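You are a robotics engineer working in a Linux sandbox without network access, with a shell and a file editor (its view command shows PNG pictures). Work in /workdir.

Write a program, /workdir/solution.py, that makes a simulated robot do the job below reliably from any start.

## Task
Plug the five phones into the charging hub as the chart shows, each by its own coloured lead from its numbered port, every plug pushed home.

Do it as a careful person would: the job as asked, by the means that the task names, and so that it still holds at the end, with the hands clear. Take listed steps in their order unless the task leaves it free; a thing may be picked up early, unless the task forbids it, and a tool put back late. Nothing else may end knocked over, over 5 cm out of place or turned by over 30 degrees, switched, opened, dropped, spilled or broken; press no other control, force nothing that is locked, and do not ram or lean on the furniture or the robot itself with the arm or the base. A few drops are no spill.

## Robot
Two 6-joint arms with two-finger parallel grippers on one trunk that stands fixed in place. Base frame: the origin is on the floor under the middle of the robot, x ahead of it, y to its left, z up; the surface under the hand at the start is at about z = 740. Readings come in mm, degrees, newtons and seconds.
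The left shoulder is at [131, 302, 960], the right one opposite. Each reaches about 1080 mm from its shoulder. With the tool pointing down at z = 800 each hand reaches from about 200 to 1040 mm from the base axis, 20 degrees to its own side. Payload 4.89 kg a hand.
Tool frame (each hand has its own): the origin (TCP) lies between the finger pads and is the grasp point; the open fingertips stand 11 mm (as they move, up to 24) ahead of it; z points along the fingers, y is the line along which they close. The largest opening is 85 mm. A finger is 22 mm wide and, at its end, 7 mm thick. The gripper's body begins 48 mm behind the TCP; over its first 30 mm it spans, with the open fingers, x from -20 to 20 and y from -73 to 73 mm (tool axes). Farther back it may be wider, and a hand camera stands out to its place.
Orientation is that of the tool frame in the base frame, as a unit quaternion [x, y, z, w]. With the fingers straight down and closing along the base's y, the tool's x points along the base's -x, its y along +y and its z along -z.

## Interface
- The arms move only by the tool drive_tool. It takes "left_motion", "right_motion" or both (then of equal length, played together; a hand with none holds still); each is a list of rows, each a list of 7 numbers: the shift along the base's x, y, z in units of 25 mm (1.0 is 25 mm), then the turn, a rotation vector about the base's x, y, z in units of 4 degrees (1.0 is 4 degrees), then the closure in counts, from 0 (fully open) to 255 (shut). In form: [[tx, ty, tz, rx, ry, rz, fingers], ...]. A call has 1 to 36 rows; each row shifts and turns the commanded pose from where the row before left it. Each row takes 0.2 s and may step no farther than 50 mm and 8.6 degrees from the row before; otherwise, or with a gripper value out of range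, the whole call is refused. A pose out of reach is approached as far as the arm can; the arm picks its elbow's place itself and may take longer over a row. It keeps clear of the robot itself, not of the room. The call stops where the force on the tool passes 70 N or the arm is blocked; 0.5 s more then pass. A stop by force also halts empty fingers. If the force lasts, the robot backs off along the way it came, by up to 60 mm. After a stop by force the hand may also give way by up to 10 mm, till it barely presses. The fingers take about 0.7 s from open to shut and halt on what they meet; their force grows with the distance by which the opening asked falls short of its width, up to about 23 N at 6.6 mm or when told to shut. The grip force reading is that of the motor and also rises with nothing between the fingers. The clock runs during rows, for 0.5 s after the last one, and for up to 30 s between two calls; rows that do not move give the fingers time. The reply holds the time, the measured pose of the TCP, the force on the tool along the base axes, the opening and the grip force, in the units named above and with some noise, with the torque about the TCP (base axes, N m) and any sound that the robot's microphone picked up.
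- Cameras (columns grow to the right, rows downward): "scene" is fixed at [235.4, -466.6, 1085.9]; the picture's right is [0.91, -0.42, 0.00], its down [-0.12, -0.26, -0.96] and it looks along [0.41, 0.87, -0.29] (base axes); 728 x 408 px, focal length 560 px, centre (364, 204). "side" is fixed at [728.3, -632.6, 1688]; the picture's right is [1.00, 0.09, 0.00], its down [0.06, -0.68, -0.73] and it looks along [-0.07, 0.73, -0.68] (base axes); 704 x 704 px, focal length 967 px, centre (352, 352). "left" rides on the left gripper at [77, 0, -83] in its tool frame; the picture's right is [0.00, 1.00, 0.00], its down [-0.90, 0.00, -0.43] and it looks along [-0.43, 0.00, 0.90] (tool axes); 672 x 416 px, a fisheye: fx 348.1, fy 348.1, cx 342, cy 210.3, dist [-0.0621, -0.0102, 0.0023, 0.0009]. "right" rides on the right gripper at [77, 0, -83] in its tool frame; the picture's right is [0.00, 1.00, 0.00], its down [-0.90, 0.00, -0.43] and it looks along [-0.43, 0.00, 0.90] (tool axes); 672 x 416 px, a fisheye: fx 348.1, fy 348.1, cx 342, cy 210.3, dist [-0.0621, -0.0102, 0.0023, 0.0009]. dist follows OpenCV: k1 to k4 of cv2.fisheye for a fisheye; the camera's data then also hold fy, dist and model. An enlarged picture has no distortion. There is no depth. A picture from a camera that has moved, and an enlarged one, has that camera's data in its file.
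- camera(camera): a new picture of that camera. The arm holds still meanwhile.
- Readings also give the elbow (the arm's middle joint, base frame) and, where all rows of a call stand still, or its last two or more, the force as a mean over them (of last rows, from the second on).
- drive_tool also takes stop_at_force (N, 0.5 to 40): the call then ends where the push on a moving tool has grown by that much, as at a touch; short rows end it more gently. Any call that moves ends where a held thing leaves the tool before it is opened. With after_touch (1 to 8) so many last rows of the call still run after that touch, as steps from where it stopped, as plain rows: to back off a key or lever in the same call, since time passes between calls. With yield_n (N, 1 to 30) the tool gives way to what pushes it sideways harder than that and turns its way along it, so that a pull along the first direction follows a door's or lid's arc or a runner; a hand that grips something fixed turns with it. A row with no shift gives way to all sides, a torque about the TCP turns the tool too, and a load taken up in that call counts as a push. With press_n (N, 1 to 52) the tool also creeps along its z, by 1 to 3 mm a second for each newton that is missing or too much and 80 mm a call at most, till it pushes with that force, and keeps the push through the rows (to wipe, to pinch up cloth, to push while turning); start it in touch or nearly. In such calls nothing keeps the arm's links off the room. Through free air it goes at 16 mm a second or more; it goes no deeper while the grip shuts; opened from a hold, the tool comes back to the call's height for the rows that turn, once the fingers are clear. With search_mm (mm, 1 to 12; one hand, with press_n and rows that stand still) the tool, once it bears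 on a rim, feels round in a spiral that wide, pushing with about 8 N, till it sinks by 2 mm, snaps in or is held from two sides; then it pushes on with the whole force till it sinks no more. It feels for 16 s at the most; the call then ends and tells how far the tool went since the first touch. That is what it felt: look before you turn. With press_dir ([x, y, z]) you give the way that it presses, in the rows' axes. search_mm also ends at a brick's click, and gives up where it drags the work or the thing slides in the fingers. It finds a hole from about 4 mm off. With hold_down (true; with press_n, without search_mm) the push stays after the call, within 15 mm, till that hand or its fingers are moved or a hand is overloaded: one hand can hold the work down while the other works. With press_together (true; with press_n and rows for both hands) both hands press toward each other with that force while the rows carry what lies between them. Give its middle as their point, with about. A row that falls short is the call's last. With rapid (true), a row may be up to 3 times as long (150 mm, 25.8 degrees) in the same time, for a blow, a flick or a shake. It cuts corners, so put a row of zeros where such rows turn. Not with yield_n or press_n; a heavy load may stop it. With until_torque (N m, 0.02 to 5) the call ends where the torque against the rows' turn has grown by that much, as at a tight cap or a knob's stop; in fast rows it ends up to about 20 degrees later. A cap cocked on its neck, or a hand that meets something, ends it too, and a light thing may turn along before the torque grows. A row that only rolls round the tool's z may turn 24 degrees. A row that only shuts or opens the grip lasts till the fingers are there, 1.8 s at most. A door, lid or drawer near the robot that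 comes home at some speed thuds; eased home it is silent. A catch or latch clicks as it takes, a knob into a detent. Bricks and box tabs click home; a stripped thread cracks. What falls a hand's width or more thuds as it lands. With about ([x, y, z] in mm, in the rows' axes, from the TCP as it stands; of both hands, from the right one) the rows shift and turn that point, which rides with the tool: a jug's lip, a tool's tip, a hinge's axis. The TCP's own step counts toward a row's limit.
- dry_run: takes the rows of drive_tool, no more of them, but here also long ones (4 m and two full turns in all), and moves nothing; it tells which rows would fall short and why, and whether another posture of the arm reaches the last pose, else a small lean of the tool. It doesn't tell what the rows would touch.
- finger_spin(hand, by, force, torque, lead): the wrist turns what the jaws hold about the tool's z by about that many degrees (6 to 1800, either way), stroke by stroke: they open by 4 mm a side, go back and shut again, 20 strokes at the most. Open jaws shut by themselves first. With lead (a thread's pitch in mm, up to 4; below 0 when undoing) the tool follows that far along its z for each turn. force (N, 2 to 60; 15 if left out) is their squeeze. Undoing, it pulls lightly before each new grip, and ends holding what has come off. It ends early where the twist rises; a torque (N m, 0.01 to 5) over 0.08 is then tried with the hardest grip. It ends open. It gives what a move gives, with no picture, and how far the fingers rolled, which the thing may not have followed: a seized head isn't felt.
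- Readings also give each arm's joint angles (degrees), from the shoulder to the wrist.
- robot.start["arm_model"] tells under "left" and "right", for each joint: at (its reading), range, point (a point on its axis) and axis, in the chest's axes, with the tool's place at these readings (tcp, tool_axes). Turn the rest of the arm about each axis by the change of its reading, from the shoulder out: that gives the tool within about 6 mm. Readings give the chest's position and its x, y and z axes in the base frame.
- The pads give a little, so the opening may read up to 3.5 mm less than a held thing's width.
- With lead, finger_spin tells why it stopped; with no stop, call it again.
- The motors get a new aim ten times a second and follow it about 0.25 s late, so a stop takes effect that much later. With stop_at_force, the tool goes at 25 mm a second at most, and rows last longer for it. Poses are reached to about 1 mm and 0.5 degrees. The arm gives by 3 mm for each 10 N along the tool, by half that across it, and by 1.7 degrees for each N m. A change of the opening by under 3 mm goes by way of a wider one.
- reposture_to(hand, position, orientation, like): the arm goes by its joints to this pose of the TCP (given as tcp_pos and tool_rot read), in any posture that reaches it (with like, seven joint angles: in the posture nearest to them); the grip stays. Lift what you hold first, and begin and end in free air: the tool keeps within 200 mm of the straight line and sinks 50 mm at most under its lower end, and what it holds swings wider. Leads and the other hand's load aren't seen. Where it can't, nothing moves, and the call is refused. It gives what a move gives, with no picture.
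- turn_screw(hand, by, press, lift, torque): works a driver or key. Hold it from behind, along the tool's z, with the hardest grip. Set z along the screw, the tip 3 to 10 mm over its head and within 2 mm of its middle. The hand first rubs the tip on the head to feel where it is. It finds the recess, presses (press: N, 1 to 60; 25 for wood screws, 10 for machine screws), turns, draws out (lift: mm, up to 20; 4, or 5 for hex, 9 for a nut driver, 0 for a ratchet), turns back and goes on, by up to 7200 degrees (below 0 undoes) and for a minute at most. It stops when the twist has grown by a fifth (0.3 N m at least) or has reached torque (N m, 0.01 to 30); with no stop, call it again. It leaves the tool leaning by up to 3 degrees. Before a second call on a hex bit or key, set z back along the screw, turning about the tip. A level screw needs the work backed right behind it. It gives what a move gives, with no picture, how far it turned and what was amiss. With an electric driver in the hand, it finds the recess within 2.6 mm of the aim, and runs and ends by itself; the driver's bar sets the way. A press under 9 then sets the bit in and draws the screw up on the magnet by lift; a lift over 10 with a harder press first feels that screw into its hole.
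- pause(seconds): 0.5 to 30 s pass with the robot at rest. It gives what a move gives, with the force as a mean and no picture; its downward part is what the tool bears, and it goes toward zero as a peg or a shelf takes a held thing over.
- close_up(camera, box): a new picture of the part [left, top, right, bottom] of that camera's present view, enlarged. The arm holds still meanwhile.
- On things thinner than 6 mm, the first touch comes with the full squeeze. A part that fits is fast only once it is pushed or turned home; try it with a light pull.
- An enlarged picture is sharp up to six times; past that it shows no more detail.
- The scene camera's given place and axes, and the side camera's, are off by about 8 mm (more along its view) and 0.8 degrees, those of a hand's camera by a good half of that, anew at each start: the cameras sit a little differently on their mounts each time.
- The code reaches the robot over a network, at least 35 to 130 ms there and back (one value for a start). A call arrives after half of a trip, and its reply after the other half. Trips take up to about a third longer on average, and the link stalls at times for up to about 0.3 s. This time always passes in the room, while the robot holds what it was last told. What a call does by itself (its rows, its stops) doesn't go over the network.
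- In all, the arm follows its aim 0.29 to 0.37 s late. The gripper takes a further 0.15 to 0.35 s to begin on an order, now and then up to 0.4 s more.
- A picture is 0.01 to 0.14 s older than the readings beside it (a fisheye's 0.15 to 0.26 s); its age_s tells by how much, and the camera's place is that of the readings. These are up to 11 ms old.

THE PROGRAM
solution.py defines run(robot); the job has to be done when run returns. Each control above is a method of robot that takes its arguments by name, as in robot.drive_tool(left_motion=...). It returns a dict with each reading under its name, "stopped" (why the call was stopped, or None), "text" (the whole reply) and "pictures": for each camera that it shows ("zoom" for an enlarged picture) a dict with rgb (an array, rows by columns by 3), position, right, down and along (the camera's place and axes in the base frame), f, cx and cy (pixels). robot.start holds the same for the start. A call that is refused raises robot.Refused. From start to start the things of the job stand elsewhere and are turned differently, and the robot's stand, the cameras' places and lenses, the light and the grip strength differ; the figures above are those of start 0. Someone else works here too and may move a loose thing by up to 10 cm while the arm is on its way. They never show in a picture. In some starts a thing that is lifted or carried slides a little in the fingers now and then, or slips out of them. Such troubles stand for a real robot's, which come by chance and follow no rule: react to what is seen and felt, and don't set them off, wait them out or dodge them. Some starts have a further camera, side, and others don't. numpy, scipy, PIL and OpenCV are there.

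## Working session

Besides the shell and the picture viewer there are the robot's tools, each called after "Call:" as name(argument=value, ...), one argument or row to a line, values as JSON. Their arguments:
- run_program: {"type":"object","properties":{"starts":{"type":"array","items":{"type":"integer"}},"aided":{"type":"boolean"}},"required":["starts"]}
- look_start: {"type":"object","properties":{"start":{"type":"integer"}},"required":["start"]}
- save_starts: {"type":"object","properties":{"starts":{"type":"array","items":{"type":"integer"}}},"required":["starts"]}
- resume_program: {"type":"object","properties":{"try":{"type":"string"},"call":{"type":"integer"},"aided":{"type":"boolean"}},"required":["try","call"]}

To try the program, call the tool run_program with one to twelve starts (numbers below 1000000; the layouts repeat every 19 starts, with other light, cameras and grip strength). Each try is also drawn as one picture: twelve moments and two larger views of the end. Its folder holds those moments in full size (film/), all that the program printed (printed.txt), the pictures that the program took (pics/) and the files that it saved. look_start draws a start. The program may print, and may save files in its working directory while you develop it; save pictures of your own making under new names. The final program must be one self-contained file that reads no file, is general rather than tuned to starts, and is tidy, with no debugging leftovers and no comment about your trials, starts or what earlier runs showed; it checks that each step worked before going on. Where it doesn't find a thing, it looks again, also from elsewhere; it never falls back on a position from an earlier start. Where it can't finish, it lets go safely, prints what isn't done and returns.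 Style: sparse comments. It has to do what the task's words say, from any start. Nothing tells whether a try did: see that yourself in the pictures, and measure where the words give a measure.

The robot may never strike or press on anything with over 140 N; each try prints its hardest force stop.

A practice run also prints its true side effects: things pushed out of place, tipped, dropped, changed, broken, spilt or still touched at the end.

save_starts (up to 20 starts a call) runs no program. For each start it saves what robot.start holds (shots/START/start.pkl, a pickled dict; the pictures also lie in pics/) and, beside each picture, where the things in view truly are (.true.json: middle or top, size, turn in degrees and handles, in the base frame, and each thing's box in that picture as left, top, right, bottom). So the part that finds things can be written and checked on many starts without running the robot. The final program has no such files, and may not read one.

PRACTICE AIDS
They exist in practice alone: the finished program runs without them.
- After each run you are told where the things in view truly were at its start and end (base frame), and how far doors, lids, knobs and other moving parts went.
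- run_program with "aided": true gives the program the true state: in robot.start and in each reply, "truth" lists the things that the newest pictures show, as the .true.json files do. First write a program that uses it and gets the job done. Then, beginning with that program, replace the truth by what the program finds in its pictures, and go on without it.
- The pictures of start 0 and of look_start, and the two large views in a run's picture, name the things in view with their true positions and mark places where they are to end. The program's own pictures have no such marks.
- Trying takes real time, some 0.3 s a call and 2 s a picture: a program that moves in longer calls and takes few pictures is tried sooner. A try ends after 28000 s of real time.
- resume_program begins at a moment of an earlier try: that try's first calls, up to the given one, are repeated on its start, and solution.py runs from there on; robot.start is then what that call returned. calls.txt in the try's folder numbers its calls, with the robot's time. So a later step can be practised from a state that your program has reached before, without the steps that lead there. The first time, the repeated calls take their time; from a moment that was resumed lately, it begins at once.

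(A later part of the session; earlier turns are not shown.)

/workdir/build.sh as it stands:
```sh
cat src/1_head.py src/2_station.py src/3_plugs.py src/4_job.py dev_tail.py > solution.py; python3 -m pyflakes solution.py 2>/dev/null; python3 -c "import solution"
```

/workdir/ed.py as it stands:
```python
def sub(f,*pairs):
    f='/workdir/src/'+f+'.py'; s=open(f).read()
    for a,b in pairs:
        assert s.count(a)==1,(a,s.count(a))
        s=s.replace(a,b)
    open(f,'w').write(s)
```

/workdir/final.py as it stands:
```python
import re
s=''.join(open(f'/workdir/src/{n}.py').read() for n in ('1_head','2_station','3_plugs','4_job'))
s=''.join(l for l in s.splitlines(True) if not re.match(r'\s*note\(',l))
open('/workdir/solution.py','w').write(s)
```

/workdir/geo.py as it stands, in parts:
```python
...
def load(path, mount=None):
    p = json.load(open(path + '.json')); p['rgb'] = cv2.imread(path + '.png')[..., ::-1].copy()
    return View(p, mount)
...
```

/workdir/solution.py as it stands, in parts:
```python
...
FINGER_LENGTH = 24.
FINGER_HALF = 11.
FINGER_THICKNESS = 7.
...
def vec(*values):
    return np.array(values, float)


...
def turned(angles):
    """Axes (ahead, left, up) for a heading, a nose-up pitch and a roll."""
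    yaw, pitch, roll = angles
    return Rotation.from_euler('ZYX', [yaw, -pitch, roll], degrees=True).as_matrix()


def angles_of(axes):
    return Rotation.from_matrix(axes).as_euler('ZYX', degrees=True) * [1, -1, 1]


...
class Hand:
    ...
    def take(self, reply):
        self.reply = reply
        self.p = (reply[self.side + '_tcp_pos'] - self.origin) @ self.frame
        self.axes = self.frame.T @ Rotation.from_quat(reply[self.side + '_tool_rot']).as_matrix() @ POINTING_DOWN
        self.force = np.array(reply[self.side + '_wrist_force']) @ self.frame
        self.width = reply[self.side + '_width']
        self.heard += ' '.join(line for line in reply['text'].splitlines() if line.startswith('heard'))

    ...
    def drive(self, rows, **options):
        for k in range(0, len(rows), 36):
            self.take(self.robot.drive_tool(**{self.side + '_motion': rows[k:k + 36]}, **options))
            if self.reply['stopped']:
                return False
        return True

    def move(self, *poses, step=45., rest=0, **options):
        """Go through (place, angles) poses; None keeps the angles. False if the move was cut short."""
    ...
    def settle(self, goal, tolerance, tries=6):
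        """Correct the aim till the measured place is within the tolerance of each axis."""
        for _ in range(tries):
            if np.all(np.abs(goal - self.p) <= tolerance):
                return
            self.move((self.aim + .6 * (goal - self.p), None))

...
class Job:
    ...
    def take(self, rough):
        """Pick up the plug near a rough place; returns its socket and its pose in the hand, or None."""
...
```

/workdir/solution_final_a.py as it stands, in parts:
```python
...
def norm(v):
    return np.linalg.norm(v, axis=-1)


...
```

```bash
cd /workdir && cp -r src src_022 && python3 - <<'E'
from ed import sub
sub('1_head',
("""        self.take(robot.start)
        self.aim, self.angles = self.p.copy(), angles_of(self.axes)
""","""        self.take(robot.start)
        self.aim_here()
"""),
("""    def shift_frame(self, origin, yaw):
""","""    def aim_here(self):
        self.aim, self.angles = self.p.copy(), angles_of(self.axes)

    def shift_frame(self, origin, yaw):
"""),
("""            self.aim, self.angles = self.p.copy(), angles_of(self.axes)
            return False
""","""            self.aim_here()
            return False
"""),
("""        self.drive([[0] * 6 + [self.closure]])
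""","""        if not self.drive([[0] * 6 + [self.closure]]):
            self.aim_here()
"""))
sub('3_plugs',
("""        mask = cv2.morphologyEx(mask, cv2.MORPH_OPEN, np.ones((2, 2)))
""","""        _, parts, stats, _ = cv2.connectedComponentsWithStats(cv2.morphologyEx(mask, cv2.MORPH_OPEN, np.ones((2, 2))))
        mask = np.uint8((parts > 0) & (stats[parts, cv2.CC_STAT_AREA] > 20))  # smaller specks are glints
"""))
sub('4_job',
("mean(0), -.3)","mean(0), 0)"),
("""        tips = grip.place + (.6 + FINGER_HALF * pitch + (grip.opening / 2 + FINGER_THICKNESS) * roll) * Z
        goal = tips + FINGER_LENGTH * turned(grip.angles)[:, 2]
""","""        height = max(grip.place[2] + .6, .8) + FINGER_HALF * pitch + (grip.opening / 2 + FINGER_THICKNESS) * roll
        goal = vec(*grip.place[:2], height) + FINGER_LENGTH * turned(grip.angles)[:, 2]
"""),
("""            hand.settle(goal, (1.2, 1.2, .9), 3)
""","""            hand.settle(goal, (1.2, 1.2, .7), 3)
        for _ in range(4):  # the fingertips must be off the table as they shut
            if hand.force[2] > 1.8 and hand.p[2] < goal[2]:
                hand.move((hand.aim + .7 * Z, None))
"""),
("""        hand.aim, hand.angles = hand.p.copy(), angles_of(hand.axes)
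""","""        hand.aim_here()
"""))
E
sh build.sh; python3 final.py; awk 'length>120{print FILENAME": "FNR": "length}' solution.py; sh build.sh; rm -rf runs/*/pics
```

```text
(no output)
```

Call:
run_program(
  starts=[3005,3012,3013,3014,3015,3016,3017,3018],
)

```text
start 3005: the program ran to its end; ended at 739 s after 358 calls; force stops 0; side effects: none; picture: runs/025_start3005/film.png
truly, at the start (base frame, mm): red charging lead middle [470.0, 434.0, 743.0]; wide red plug middle [573.0, 464.0, 745.0], turned -53.0 degrees; narrow red plug middle [527.0, 524.0, 744.0], turned -53.0 degrees; green charging lead middle [593.0, 451.0, 742.0]; wide green plug middle [700.0, 448.0, 744.0], turned -113.0 degrees; narrow green plug middle [670.0, 378.0, 744.0], turned -113.0 degrees; blue charging lead middle [562.0, 280.0, 742.0]; wide blue plug middle [645.0, 213.0, 744.0], turned -108.0 degrees; narrow blue plug middle [668.0, 286.0, 744.0], turned -108.0 degrees; yellow charging lead middle [489.0, 79.0, 742.0]; wide yellow plug middle [558.0, 161.0, 744.0], turned -61.0 degrees; narrow yellow plug middle [594.0, 94.0, 744.0], turned -61.0 degrees; orange charging lead middle [608.0, 82.0, 742.0]; wide orange plug middle [709.0, 123.0, 744.0], turned -130.0 degrees; narrow orange plug middle [660.0, 65.0, 744.0], turned -130.0 degrees; spray pump middle [520.0, -130.0, 784.0], turned -90.0 degrees
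truly, at the end (base frame, mm): red charging lead middle [627.0, 432.0, 761.0]; wide red plug middle [712.0, 335.0, 776.0], turned -90.0 degrees; narrow red plug middle [711.0, 535.0, 776.0], turned -90.0 degrees; green charging lead middle [633.0, 255.0, 766.0]; wide green plug middle [712.0, 375.0, 776.0], turned -90.0 degrees; narrow green plug middle [711.0, 135.0, 776.0], turned -90.0 degrees; blue charging lead middle [626.0, 354.0, 759.0]; wide blue plug middle [712.0, 255.0, 776.0], turned -90.0 degrees; narrow blue plug middle [711.0, 455.0, 776.0], turned -90.0 degrees; yellow charging lead middle [635.0, 175.0, 759.0]; wide yellow plug middle [712.0, 295.0, 776.0], turned -90.0 degrees; narrow yellow plug middle [711.0, 54.0, 776.0], turned -90.0 degrees; orange charging lead middle [644.0, 85.0, 761.0]; wide orange plug middle [712.0, 215.0, 776.0], turned -90.0 degrees; narrow orange plug middle [711.0, -25.0, 776.0], turned -90.0 degrees; white customer phone middle [795.0, 535.0, 776.0], turned -90.0 degrees
All ten plugs are home.
wall 836 cpu 31 calls 358

start 3012: the program ran to its end; ended at 781 s after 363 calls; force stops 0; side effects: none; picture: runs/025_start3012/film.png
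truly, at the start (base frame, mm): red charging lead middle [618.0, 649.0, 742.0]; wide red plug middle [702.0, 583.0, 744.0], turned -107.0 degrees; narrow red plug middle [724.0, 656.0, 744.0], turned -107.0 degrees; green charging lead middle [490.0, 444.0, 742.0]; wide green plug middle [598.0, 444.0, 744.0], turned -111.0 degrees; narrow green plug middle [570.0, 373.0, 744.0], turned -111.0 degrees; blue charging lead middle [599.0, 253.0, 742.0]; wide blue plug middle [682.0, 180.0, 744.0], turned -81.0 degrees; narrow blue plug middle [669.0, 255.0, 744.0], turned -81.0 degrees; yellow charging lead middle [526.0, 304.0, 742.0]; wide yellow plug middle [634.0, 310.0, 744.0], turned -108.0 degrees; narrow yellow plug middle [609.0, 238.0, 744.0], turned -108.0 degrees; orange charging lead middle [429.0, 181.0, 742.0]; wide orange plug middle [536.0, 165.0, 744.0], turned -119.0 degrees; narrow orange plug middle [497.0, 99.0, 744.0], turned -119.0 degrees; spray pump middle [520.0, -80.0, 784.0], turned -90.0 degrees
truly, at the end (base frame, mm): red charging lead middle [626.0, 486.0, 758.0]; wide red plug middle [712.0, 385.0, 776.0], turned -90.0 degrees; narrow red plug middle [711.0, 585.0, 776.0], turned -90.0 degrees; green charging lead middle [634.0, 305.0, 762.0]; wide green plug middle [712.0, 425.0, 776.0], turned -90.0 degrees; narrow green plug middle [711.0, 185.0, 776.0], turned -90.0 degrees; blue charging lead middle [640.0, 422.0, 762.0]; wide blue plug middle [712.0, 305.0, 776.0], turned -90.0 degrees; narrow blue plug middle [711.0, 505.0, 776.0], turned -90.0 degrees; yellow charging lead middle [635.0, 226.0, 760.0]; wide yellow plug middle [712.0, 345.0, 776.0], turned -90.0 degrees; narrow yellow plug middle [711.0, 105.0, 776.0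], turned -90.0 degrees; orange charging lead middle [635.0, 145.0, 759.0]; wide orange plug middle [712.0, 265.0, 776.0], turned -90.0 degrees; narrow orange plug middle [711.0, 25.0, 776.0], turned -90.0 degrees; white customer phone middle [795.0, 585.0, 776.0], turned -90.0 degrees
All ten plugs are home.
wall 887 cpu 36 calls 363

start 3013: the program ran to its end; ended at 762 s after 381 calls; force stops 0; side effects: none; picture: runs/025_start3013/film.png
truly, at the start (base frame, mm): red charging lead middle [504.0, 484.0, 743.0]; wide red plug middle [598.0, 433.0, 744.0], turned -98.0 degrees; narrow red plug middle [608.0, 508.0, 744.0], turned -98.0 degrees; green charging lead middle [585.0, 495.0, 742.0]; wide green plug middle [691.0, 504.0, 744.0], turned -106.0 degrees; narrow green plug middle [669.0, 431.0, 744.0], turned -106.0 degrees; blue charging lead middle [561.0, 261.0, 743.0]; wide blue plug middle [667.0, 301.0, 745.0], turned -56.0 degrees; narrow blue plug middle [609.0, 347.0, 744.0], turned -52.0 degrees; yellow charging lead middle [564.0, 240.0, 744.0]; wide yellow plug middle [684.0, 239.0, 744.0], turned -111.0 degrees; narrow yellow plug middle [623.0, 162.0, 744.0], turned -109.0 degrees; orange charging lead middle [561.0, 64.0, 742.0]; wide orange plug middle [666.0, 42.0, 744.0], turned -123.0 degrees; narrow orange plug middle [624.0, -21.0, 744.0], turned -123.0 degrees; spray pump middle [520.0, -80.0, 784.0], turned -90.0 degrees
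truly, at the end (base frame, mm): red charging lead middle [626.0, 486.0, 758.0]; wide red plug middle [712.0, 385.0, 776.0], turned -90.0 degrees; narrow red plug middle [711.0, 585.0, 776.0], turned -90.0 degrees; green charging lead middle [633.0, 306.0, 763.0]; wide green plug middle [712.0, 425.0, 776.0], turned -90.0 degrees; narrow green plug middle [711.0, 186.0, 776.0], turned -90.0 degrees; blue charging lead middle [625.0, 403.0, 761.0]; wide blue plug middle [712.0, 305.0, 776.0], turned -90.0 degrees; narrow blue plug middle [711.0, 505.0, 776.0], turned -90.0 degrees; yellow charging lead middle [633.0, 227.0, 764.0]; wide yellow plug middle [712.0, 345.0, 776.0], turned -90.0 degrees; narrow yellow plug middle [711.0, 105.0, 776.0], turned -90.0 degrees; orange charging lead middle [635.0, 145.0, 759.0]; wide orange plug middle [712.0, 265.0, 776.0], turned -90.0 degrees; narrow orange plug middle [711.0, 25.0, 776.0], turned -91.0 degrees; white customer phone middle [795.0, 585.0, 776.0], turned -90.0 degrees
All ten plugs are home.
wall 945 cpu 32 calls 381

start 3014: the program ran to its end; ended at 737 s after 348 calls; force stops 0; side effects: none; picture: runs/025_start3014/film.png
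truly, at the start (base frame, mm): red charging lead middle [610.0, 619.0, 742.0]; wide red plug middle [691.0, 549.0, 744.0], turned -111.0 degrees; narrow red plug middle [716.0, 620.0, 744.0], turned -111.0 degrees; green charging lead middle [486.0, 418.0, 742.0]; wide green plug middle [587.0, 453.0, 744.0], turned -91.0 degrees; narrow green plug middle [584.0, 378.0, 744.0], turned -92.0 degrees; blue charging lead middle [537.0, 331.0, 742.0]; wide blue plug middle [621.0, 266.0, 744.0], turned -107.0 degrees; narrow blue plug middle [643.0, 339.0, 744.0], turned -107.0 degrees; yellow charging lead middle [484.0, 172.0, 742.0]; wide yellow plug middle [580.0, 222.0, 744.0], turned -83.0 degrees; narrow yellow plug middle [587.0, 146.0, 744.0], turned -83.0 degrees; orange charging lead middle [562.0, 135.0, 743.0]; wide orange plug middle [649.0, 197.0, 744.0], turned -76.0 degrees; narrow orange plug middle [667.0, 123.0, 744.0], turned -76.0 degrees; spray pump middle [520.0, -80.0, 784.0], turned -90.0 degrees
truly, at the end (base frame, mm): red charging lead middle [625.0, 486.0, 759.0]; wide red plug middle [712.0, 386.0, 776.0], turned -90.0 degrees; narrow red plug middle [711.0, 585.0, 776.0], turned -90.0 degrees; green charging lead middle [633.0, 305.0, 764.0]; wide green plug middle [712.0, 425.0, 776.0], turned -90.0 degrees; narrow green plug middle [711.0, 186.0, 776.0], turned -90.0 degrees; blue charging lead middle [625.0, 405.0, 759.0]; wide blue plug middle [712.0, 305.0, 776.0], turned -90.0 degrees; narrow blue plug middle [711.0, 506.0, 776.0], turned -90.0 degrees; yellow charging lead middle [634.0, 226.0, 760.0]; wide yellow plug middle [712.0, 345.0, 776.0], turned -90.0 degrees; narrow yellow plug middle [711.0, 106.0, 776.0],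 turned -90.0 degrees; orange charging lead middle [635.0, 146.0, 759.0]; wide orange plug middle [712.0, 265.0, 776.0], turned -90.0 degrees; narrow orange plug middle [711.0, 26.0, 776.0], turned -90.0 degrees; white customer phone middle [795.0, 585.0, 776.0], turned -90.0 degrees
All ten plugs are home.
wall 835 cpu 29 calls 348

start 3015: the program ran to its end; ended at 726 s after 332 calls; force stops 0; side effects: none; picture: runs/025_start3015/film.png
truly, at the start (base frame, mm): red charging lead middle [654.0, 549.0, 742.0]; wide red plug middle [762.0, 565.0, 744.0], turned -62.0 degrees; narrow red plug middle [721.0, 629.0, 744.0], turned -62.0 degrees; green charging lead middle [616.0, 497.0, 744.0]; wide green plug middle [723.0, 499.0, 745.0], turned -111.0 degrees; narrow green plug middle [695.0, 427.0, 744.0], turned -110.0 degrees; blue charging lead middle [619.0, 359.0, 742.0]; wide blue plug middle [716.0, 314.0, 744.0], turned -94.0 degrees; narrow blue plug middle [720.0, 390.0, 744.0], turned -94.0 degrees; yellow charging lead middle [615.0, 170.0, 742.0]; wide yellow plug middle [716.0, 205.0, 744.0], turned -92.0 degrees; narrow yellow plug middle [712.0, 129.0, 744.0], turned -92.0 degrees; orange charging lead middle [488.0, 134.0, 742.0]; wide orange plug middle [583.0, 184.0, 744.0], turned -83.0 degrees; narrow orange plug middle [591.0, 108.0, 744.0], turned -83.0 degrees; spray pump middle [570.0, -80.0, 784.0], turned -90.0 degrees
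truly, at the end (base frame, mm): red charging lead middle [675.0, 485.0, 760.0]; wide red plug middle [762.0, 385.0, 776.0], turned -90.0 degrees; narrow red plug middle [761.0, 585.0, 776.0], turned -90.0 degrees; green charging lead middle [684.0, 305.0, 763.0]; wide green plug middle [762.0, 425.0, 776.0], turned -90.0 degrees; narrow green plug middle [761.0, 185.0, 776.0], turned -90.0 degrees; blue charging lead middle [676.0, 405.0, 759.0]; wide blue plug middle [762.0, 305.0, 776.0], turned -90.0 degrees; narrow blue plug middle [761.0, 505.0, 776.0], turned -90.0 degrees; yellow charging lead middle [683.0, 226.0, 765.0]; wide yellow plug middle [762.0, 345.0, 776.0], turned -90.0 degrees; narrow yellow plug middle [761.0, 105.0, 776.0], turned -90.0 degrees; orange charging lead middle [684.0, 146.0, 762.0]; wide orange plug middle [762.0, 265.0, 776.0], turned -90.0 degrees; narrow orange plug middle [761.0, 25.0, 776.0], turned -90.0 degrees; white customer phone middle [845.0, 585.0, 776.0], turned -90.0 degrees
All ten plugs are home.
wall 876 cpu 29 calls 332

start 3016: the program ran to its end; ended at 669 s after 343 calls; force stops 0; side effects: none; picture: runs/025_start3016/film.png
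truly, at the start (base frame, mm): red charging lead middle [507.0, 626.0, 742.0]; wide red plug middle [584.0, 551.0, 744.0], turned -113.0 degrees; narrow red plug middle [613.0, 621.0, 744.0], turned -113.0 degrees; green charging lead middle [579.0, 460.0, 742.0]; wide green plug middle [674.0, 509.0, 744.0], turned -83.0 degrees; narrow green plug middle [681.0, 433.0, 744.0], turned -83.0 degrees; blue charging lead middle [560.0, 269.0, 742.0]; wide blue plug middle [666.0, 280.0, 744.0], turned -63.0 degrees; narrow blue plug middle [631.0, 347.0, 744.0], turned -63.0 degrees; yellow charging lead middle [561.0, 145.0, 742.0]; wide yellow plug middle [648.0, 202.0, 744.0], turned -73.0 degrees; narrow yellow plug middle [669.0, 129.0, 744.0], turned -73.0 degrees; orange charging lead middle [473.0, 60.0, 742.0]; wide orange plug middle [572.0, 101.0, 744.0], turned -89.0 degrees; narrow orange plug middle [573.0, 25.0, 744.0], turned -89.0 degrees; spray pump middle [520.0, -80.0, 784.0], turned -90.0 degrees
truly, at the end (base frame, mm): red charging lead middle [625.0, 486.0, 759.0]; wide red plug middle [712.0, 385.0, 776.0], turned -90.0 degrees; narrow red plug middle [711.0, 585.0, 776.0], turned -90.0 degrees; green charging lead middle [633.0, 305.0, 764.0]; wide green plug middle [712.0, 425.0, 776.0], turned -90.0 degrees; narrow green plug middle [711.0, 186.0, 776.0], turned -91.0 degrees; blue charging lead middle [625.0, 404.0, 760.0]; wide blue plug middle [712.0, 305.0, 776.0], turned -90.0 degrees; narrow blue plug middle [711.0, 504.0, 776.0], turned -90.0 degrees; yellow charging lead middle [635.0, 228.0, 759.0]; wide yellow plug middle [712.0, 345.0, 776.0], turned -90.0 degrees; narrow yellow plug middle [711.0, 106.0, 776.0], turned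 -90.0 degrees; orange charging lead middle [634.0, 145.0, 761.0]; wide orange plug middle [712.0, 266.0, 776.0], turned -90.0 degrees; narrow orange plug middle [711.0, 25.0, 776.0], turned -90.0 degrees; white customer phone middle [795.0, 585.0, 776.0], turned -90.0 degrees
All ten plugs are home.
wall 817 cpu 27 calls 343

start 3017: the program ran to its end; ended at 631 s after 341 calls; force stops 0; side effects: none; picture: runs/025_start3017/film.png
truly, at the start (base frame, mm): red charging lead middle [583.0, 584.0, 742.0]; wide red plug middle [690.0, 592.0, 744.0], turned -67.0 degrees; narrow red plug middle [657.0, 660.0, 744.0], turned -65.0 degrees; green charging lead middle [572.0, 503.0, 744.0]; wide green plug middle [674.0, 500.0, 744.0], turned -115.0 degrees; narrow green plug middle [654.0, 431.0, 744.0], turned -117.0 degrees; blue charging lead middle [514.0, 315.0, 742.0]; wide blue plug middle [619.0, 294.0, 744.0], turned -80.0 degrees; narrow blue plug middle [605.0, 369.0, 744.0], turned -80.0 degrees; yellow charging lead middle [526.0, 185.0, 742.0]; wide yellow plug middle [626.0, 225.0, 744.0], turned -89.0 degrees; narrow yellow plug middle [626.0, 149.0, 744.0], turned -89.0 degrees; orange charging lead middle [454.0, 109.0, 743.0]; wide orange plug middle [532.0, 182.0, 745.0], turned -68.0 degrees; narrow orange plug middle [560.0, 111.0, 744.0], turned -68.0 degrees; spray pump middle [520.0, -80.0, 784.0], turned -90.0 degrees
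truly, at the end (base frame, mm): red charging lead middle [625.0, 485.0, 760.0]; wide red plug middle [712.0, 385.0, 776.0], turned -90.0 degrees; narrow red plug middle [711.0, 585.0, 776.0], turned -90.0 degrees; green charging lead middle [634.0, 306.0, 763.0]; wide green plug middle [712.0, 425.0, 776.0], turned -90.0 degrees; narrow green plug middle [711.0, 185.0, 776.0], turned -90.0 degrees; blue charging lead middle [626.0, 405.0, 758.0]; wide blue plug middle [712.0, 305.0, 776.0], turned -90.0 degrees; narrow blue plug middle [711.0, 506.0, 776.0], turned -90.0 degrees; yellow charging lead middle [633.0, 227.0, 764.0]; wide yellow plug middle [712.0, 345.0, 776.0], turned -90.0 degrees; narrow yellow plug middle [711.0, 106.0, 776.0], turned -90.0 degrees; orange charging lead middle [634.0, 146.0, 761.0]; wide orange plug middle [712.0, 265.0, 776.0], turned -90.0 degrees; narrow orange plug middle [711.0, 25.0, 776.0], turned -90.0 degrees; white customer phone middle [795.0, 585.0, 776.0], turned -90.0 degrees
All ten plugs are home.
wall 773 cpu 28 calls 341

start 3018: the program ran to its end; ended at 641 s after 356 calls; force stops 0; side effects: none; picture: runs/025_start3018/film.png
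truly, at the start (base frame, mm): red charging lead middle [585.0, 550.0, 743.0]; wide red plug middle [686.0, 514.0, 744.0], turned -89.0 degrees; narrow red plug middle [683.0, 590.0, 744.0], turned -88.0 degrees; green charging lead middle [579.0, 502.0, 742.0]; wide green plug middle [675.0, 553.0, 744.0], turned -82.0 degrees; narrow green plug middle [681.0, 477.0, 744.0], turned -82.0 degrees; blue charging lead middle [554.0, 217.0, 743.0]; wide blue plug middle [653.0, 176.0, 744.0], turned -92.0 degrees; narrow blue plug middle [654.0, 252.0, 744.0], turned -92.0 degrees; yellow charging lead middle [557.0, 178.0, 742.0]; wide yellow plug middle [658.0, 213.0, 744.0], turned -92.0 degrees; narrow yellow plug middle [655.0, 137.0, 744.0], turned -92.0 degrees; orange charging lead middle [565.0, 10.0, 742.0]; wide orange plug middle [669.0, 37.0, 744.0], turned -96.0 degrees; narrow orange plug middle [659.0, -39.0, 744.0], turned -96.0 degrees; spray pump middle [520.0, -80.0, 784.0], turned -90.0 degrees
truly, at the end (base frame, mm): red charging lead middle [626.0, 486.0, 759.0]; wide red plug middle [712.0, 385.0, 776.0], turned -90.0 degrees; narrow red plug middle [711.0, 585.0, 776.0], turned -90.0 degrees; green charging lead middle [633.0, 305.0, 763.0]; wide green plug middle [712.0, 425.0, 776.0], turned -90.0 degrees; narrow green plug middle [711.0, 185.0, 776.0], turned -90.0 degrees; blue charging lead middle [625.0, 404.0, 761.0]; wide blue plug middle [712.0, 305.0, 776.0], turned -90.0 degrees; narrow blue plug middle [711.0, 505.0, 776.0], turned -90.0 degrees; yellow charging lead middle [636.0, 225.0, 758.0]; wide yellow plug middle [712.0, 345.0, 776.0], turned -90.0 degrees; narrow yellow plug middle [711.0, 104.0, 776.0], turned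 -90.0 degrees; orange charging lead middle [634.0, 146.0, 759.0]; wide orange plug middle [712.0, 265.0, 776.0], turned -90.0 degrees; narrow orange plug middle [711.0, 25.0, 776.0], turned -90.0 degrees; white customer phone middle [795.0, 585.0, 776.0], turned -90.0 degrees
All ten plugs are home.
wall 741 cpu 28 calls 356
```

```bash
cd /workdir && python3 - <<'E'
import pickle,glob,numpy as np
np.set_printoptions(suppress=True,precision=2,linewidth=160)
rows=[];fmax=[]
for f in sorted(glob.glob('/workdir/runs/025*/log.pkl')):
    fh=open(f,'rb');L=[]
    while True:
        try:n,kw,r=pickle.load(fh)
        except Exception:break
        r.pop('pictures',None);L.append((n,kw,r))
    fmax.append(max(np.linalg.norm(r['left_wrist_force']) for n,kw,r in L))
    for i,(n,kw,r) in enumerate(L):
        if n=='drive_tool' and len(kw.get('left_motion',[]))==1 and kw['left_motion'][0]==[0]*6+[255] and L[i-1][2]['left_width']>5 and L[i-1][2]['left_tcp_pos'][2]<768 and L[i-1][2]['left_width']<40:
            p=L[i-1][2]
            rows.append((p['left_tcp_pos'][2]-740,p['left_wrist_force'][2],r['left_wrist_force'][2],r['left_width']))
a=np.array(rows)
for m in(a[:,3]<5,a[:,3]>=5): print(m.sum());print(np.percentile(a[m],[0,5,25,50,95,100],axis=0))
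print(np.round(fmax,1))
E
grep -h "^end" runs/025*/notes.txt; grep -h "carried False\|failed\|reseat\|not located\|grip None" runs/025*/notes.txt | cut -c1-150
```

```text
end {'red': 1} {'yellow': 1, 'blue': 1, 'green': 1, 'red': 1}
end {'red': 1} {'red': 2, 'yellow': 1, 'green': 2}
end {} {'red': 1, 'green': 1, 'blue': 1, 'yellow': 1}
end {} {'yellow': 1, 'green': 2, 'blue': 1}
end {} {'red': 1, 'green': 1, 'orange': 1, 'yellow': 1}
end {} {'orange': 1, 'blue': 1, 'green': 1}
end {} {'green': 1, 'yellow': 1}
end {} {'green': 1, 'blue': 1}
  grip None
  grip NoneTraceback (most recent call last):
  File "<stdin>", line 10, in <module>
  File "<stdin>", line 10, in <genexpr>
KeyError: 'left_wrist_force'
```

```bash
cd /workdir && python3 - <<'E'
import pickle,glob,numpy as np
np.set_printoptions(suppress=True,precision=2,linewidth=160)
rows=[];fmax=[]
for f in sorted(glob.glob('/workdir/runs/025*/log.pkl')):
    fh=open(f,'rb');L=[]
    while True:
        try:n,kw,r=pickle.load(fh)
        except Exception:break
        r.pop('pictures',None);L.append((n,kw,r))
    fmax.append(max(np.linalg.norm(r.get('left_wrist_force',[0])) for n,kw,r in L))
    for i,(n,kw,r) in enumerate(L):
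        if n=='drive_tool' and len(kw.get('left_motion',[]))==1 and kw['left_motion'][0]==[0]*6+[255] and L[i-1][0]=='drive_tool' and L[i-1][2]['left_width']>5 and L[i-1][2]['left_tcp_pos'][2]<768 and L[i-1][2]['left_width']<40:
            p=L[i-1][2]
            rows.append((p['left_tcp_pos'][2]-740,p['left_wrist_force'][2],r['left_wrist_force'][2],r['left_width']))
a=np.array(rows)
for m in(a[:,3]<5,a[:,3]>=5): print(m.sum());print(np.percentile(a[m],[0,5,25,50,95,100],axis=0))
print(np.round(fmax,1))
E
grep -B3 -A4 "grip None" runs/025_start3005/notes.txt | cut -c1-170
```

```text
28
[[24.1  -1.   -1.    1.5 ]
 [24.33 -0.9  -0.7   1.83]
 [24.6  -0.5   0.    2.3 ]
 [24.95  0.    0.35  2.7 ]
 [25.63  0.7   1.23  3.13]
 [25.8   0.8   1.4   3.2 ]]
79
[[24.   -1.2  -1.1  12.1 ]
 [24.29 -0.9  -0.81 12.2 ]
 [24.75 -0.25 -0.3  12.4 ]
 [25.    0.    0.   12.8 ]
 [25.6   0.71  0.8  16.1 ]
 [25.7   1.1   2.7  16.2 ]]
[3.1 3.9 3.8 3.4 2.8 3.9 3.1 5.3]
  option green crowded 0.0 cost 0.0 [([-230.0, -8.0], 0, 1.0), ([-233.0, -85.0], 0, 1.0)]
take red [-104.    128.14    4.  ] t 521.2 call 237
  located wide [-101.93  128.57    3.39] [-36.99  -0.2   -1.55] 0.85
  grip None
survey 246
  trace red 0.96 [178] [18.2, 6.4]
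  trace green 0.96 [13] [18.0, 13.0]
  option red crowded 1.88 cost -7.9 [([-104.0, 129.0], -40, 0.78)]
```

```bash
cd /workdir && python3 final.py && python3 -c "import solution" && cp solution.py solution_final_b.py && grep -c "note\|pickle\|open(\|FAULT" solution.py; diff solution_final_a.py solution.py; rm -rf runs/*/pics
```

```text
0
192c192
<         self.aim, self.angles = self.p.copy(), angles_of(self.axes)
---
>         self.aim_here()
207a208,210
>     def aim_here(self):
>         self.aim, self.angles = self.p.copy(), angles_of(self.axes)
> 
246c249
<             self.aim, self.angles = self.p.copy(), angles_of(self.axes)
---
>             self.aim_here()
259c262,263
<         self.drive([[0] * 6 + [self.closure]])
---
>         if not self.drive([[0] * 6 + [self.closure]]):
>             self.aim_here()
586c590,591
<         mask = cv2.morphologyEx(mask, cv2.MORPH_OPEN, np.ones((2, 2)))
---
>         _, parts, stats, _ = cv2.connectedComponentsWithStats(cv2.morphologyEx(mask, cv2.MORPH_OPEN, np.ones((2, 2))))
>         mask = np.uint8((parts > 0) & (stats[parts, cv2.CC_STAT_AREA] > 20))  # smaller specks are glints
878c883
<         place = vec(*lead.line[k - 1:k + 2].mean(0), -.3)
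---
>         place = vec(*lead.line[k - 1:k + 2].mean(0), 0)
1024,1025c1029,1030
<         tips = grip.place + (.6 + FINGER_HALF * pitch + (grip.opening / 2 + FINGER_THICKNESS) * roll) * Z
<         goal = tips + FINGER_LENGTH * turned(grip.angles)[:, 2]
---
>         height = max(grip.place[2] + .6, .8) + FINGER_HALF * pitch + (grip.opening / 2 + FINGER_THICKNESS) * roll
>         goal = vec(*grip.place[:2], height) + FINGER_LENGTH * turned(grip.angles)[:, 2]
1031c1036,1039
<             hand.settle(goal, (1.2, 1.2, .9), 3)
---
>             hand.settle(goal, (1.2, 1.2, .7), 3)
>         for _ in range(4):  # the fingertips must be off the table as they shut
>             if hand.force[2] > 1.8 and hand.p[2] < goal[2]:
>                 hand.move((hand.aim + .7 * Z, None))
1328c1336
<         hand.aim, hand.angles = hand.p.copy(), angles_of(hand.axes)
---
>         hand.aim_here()
```

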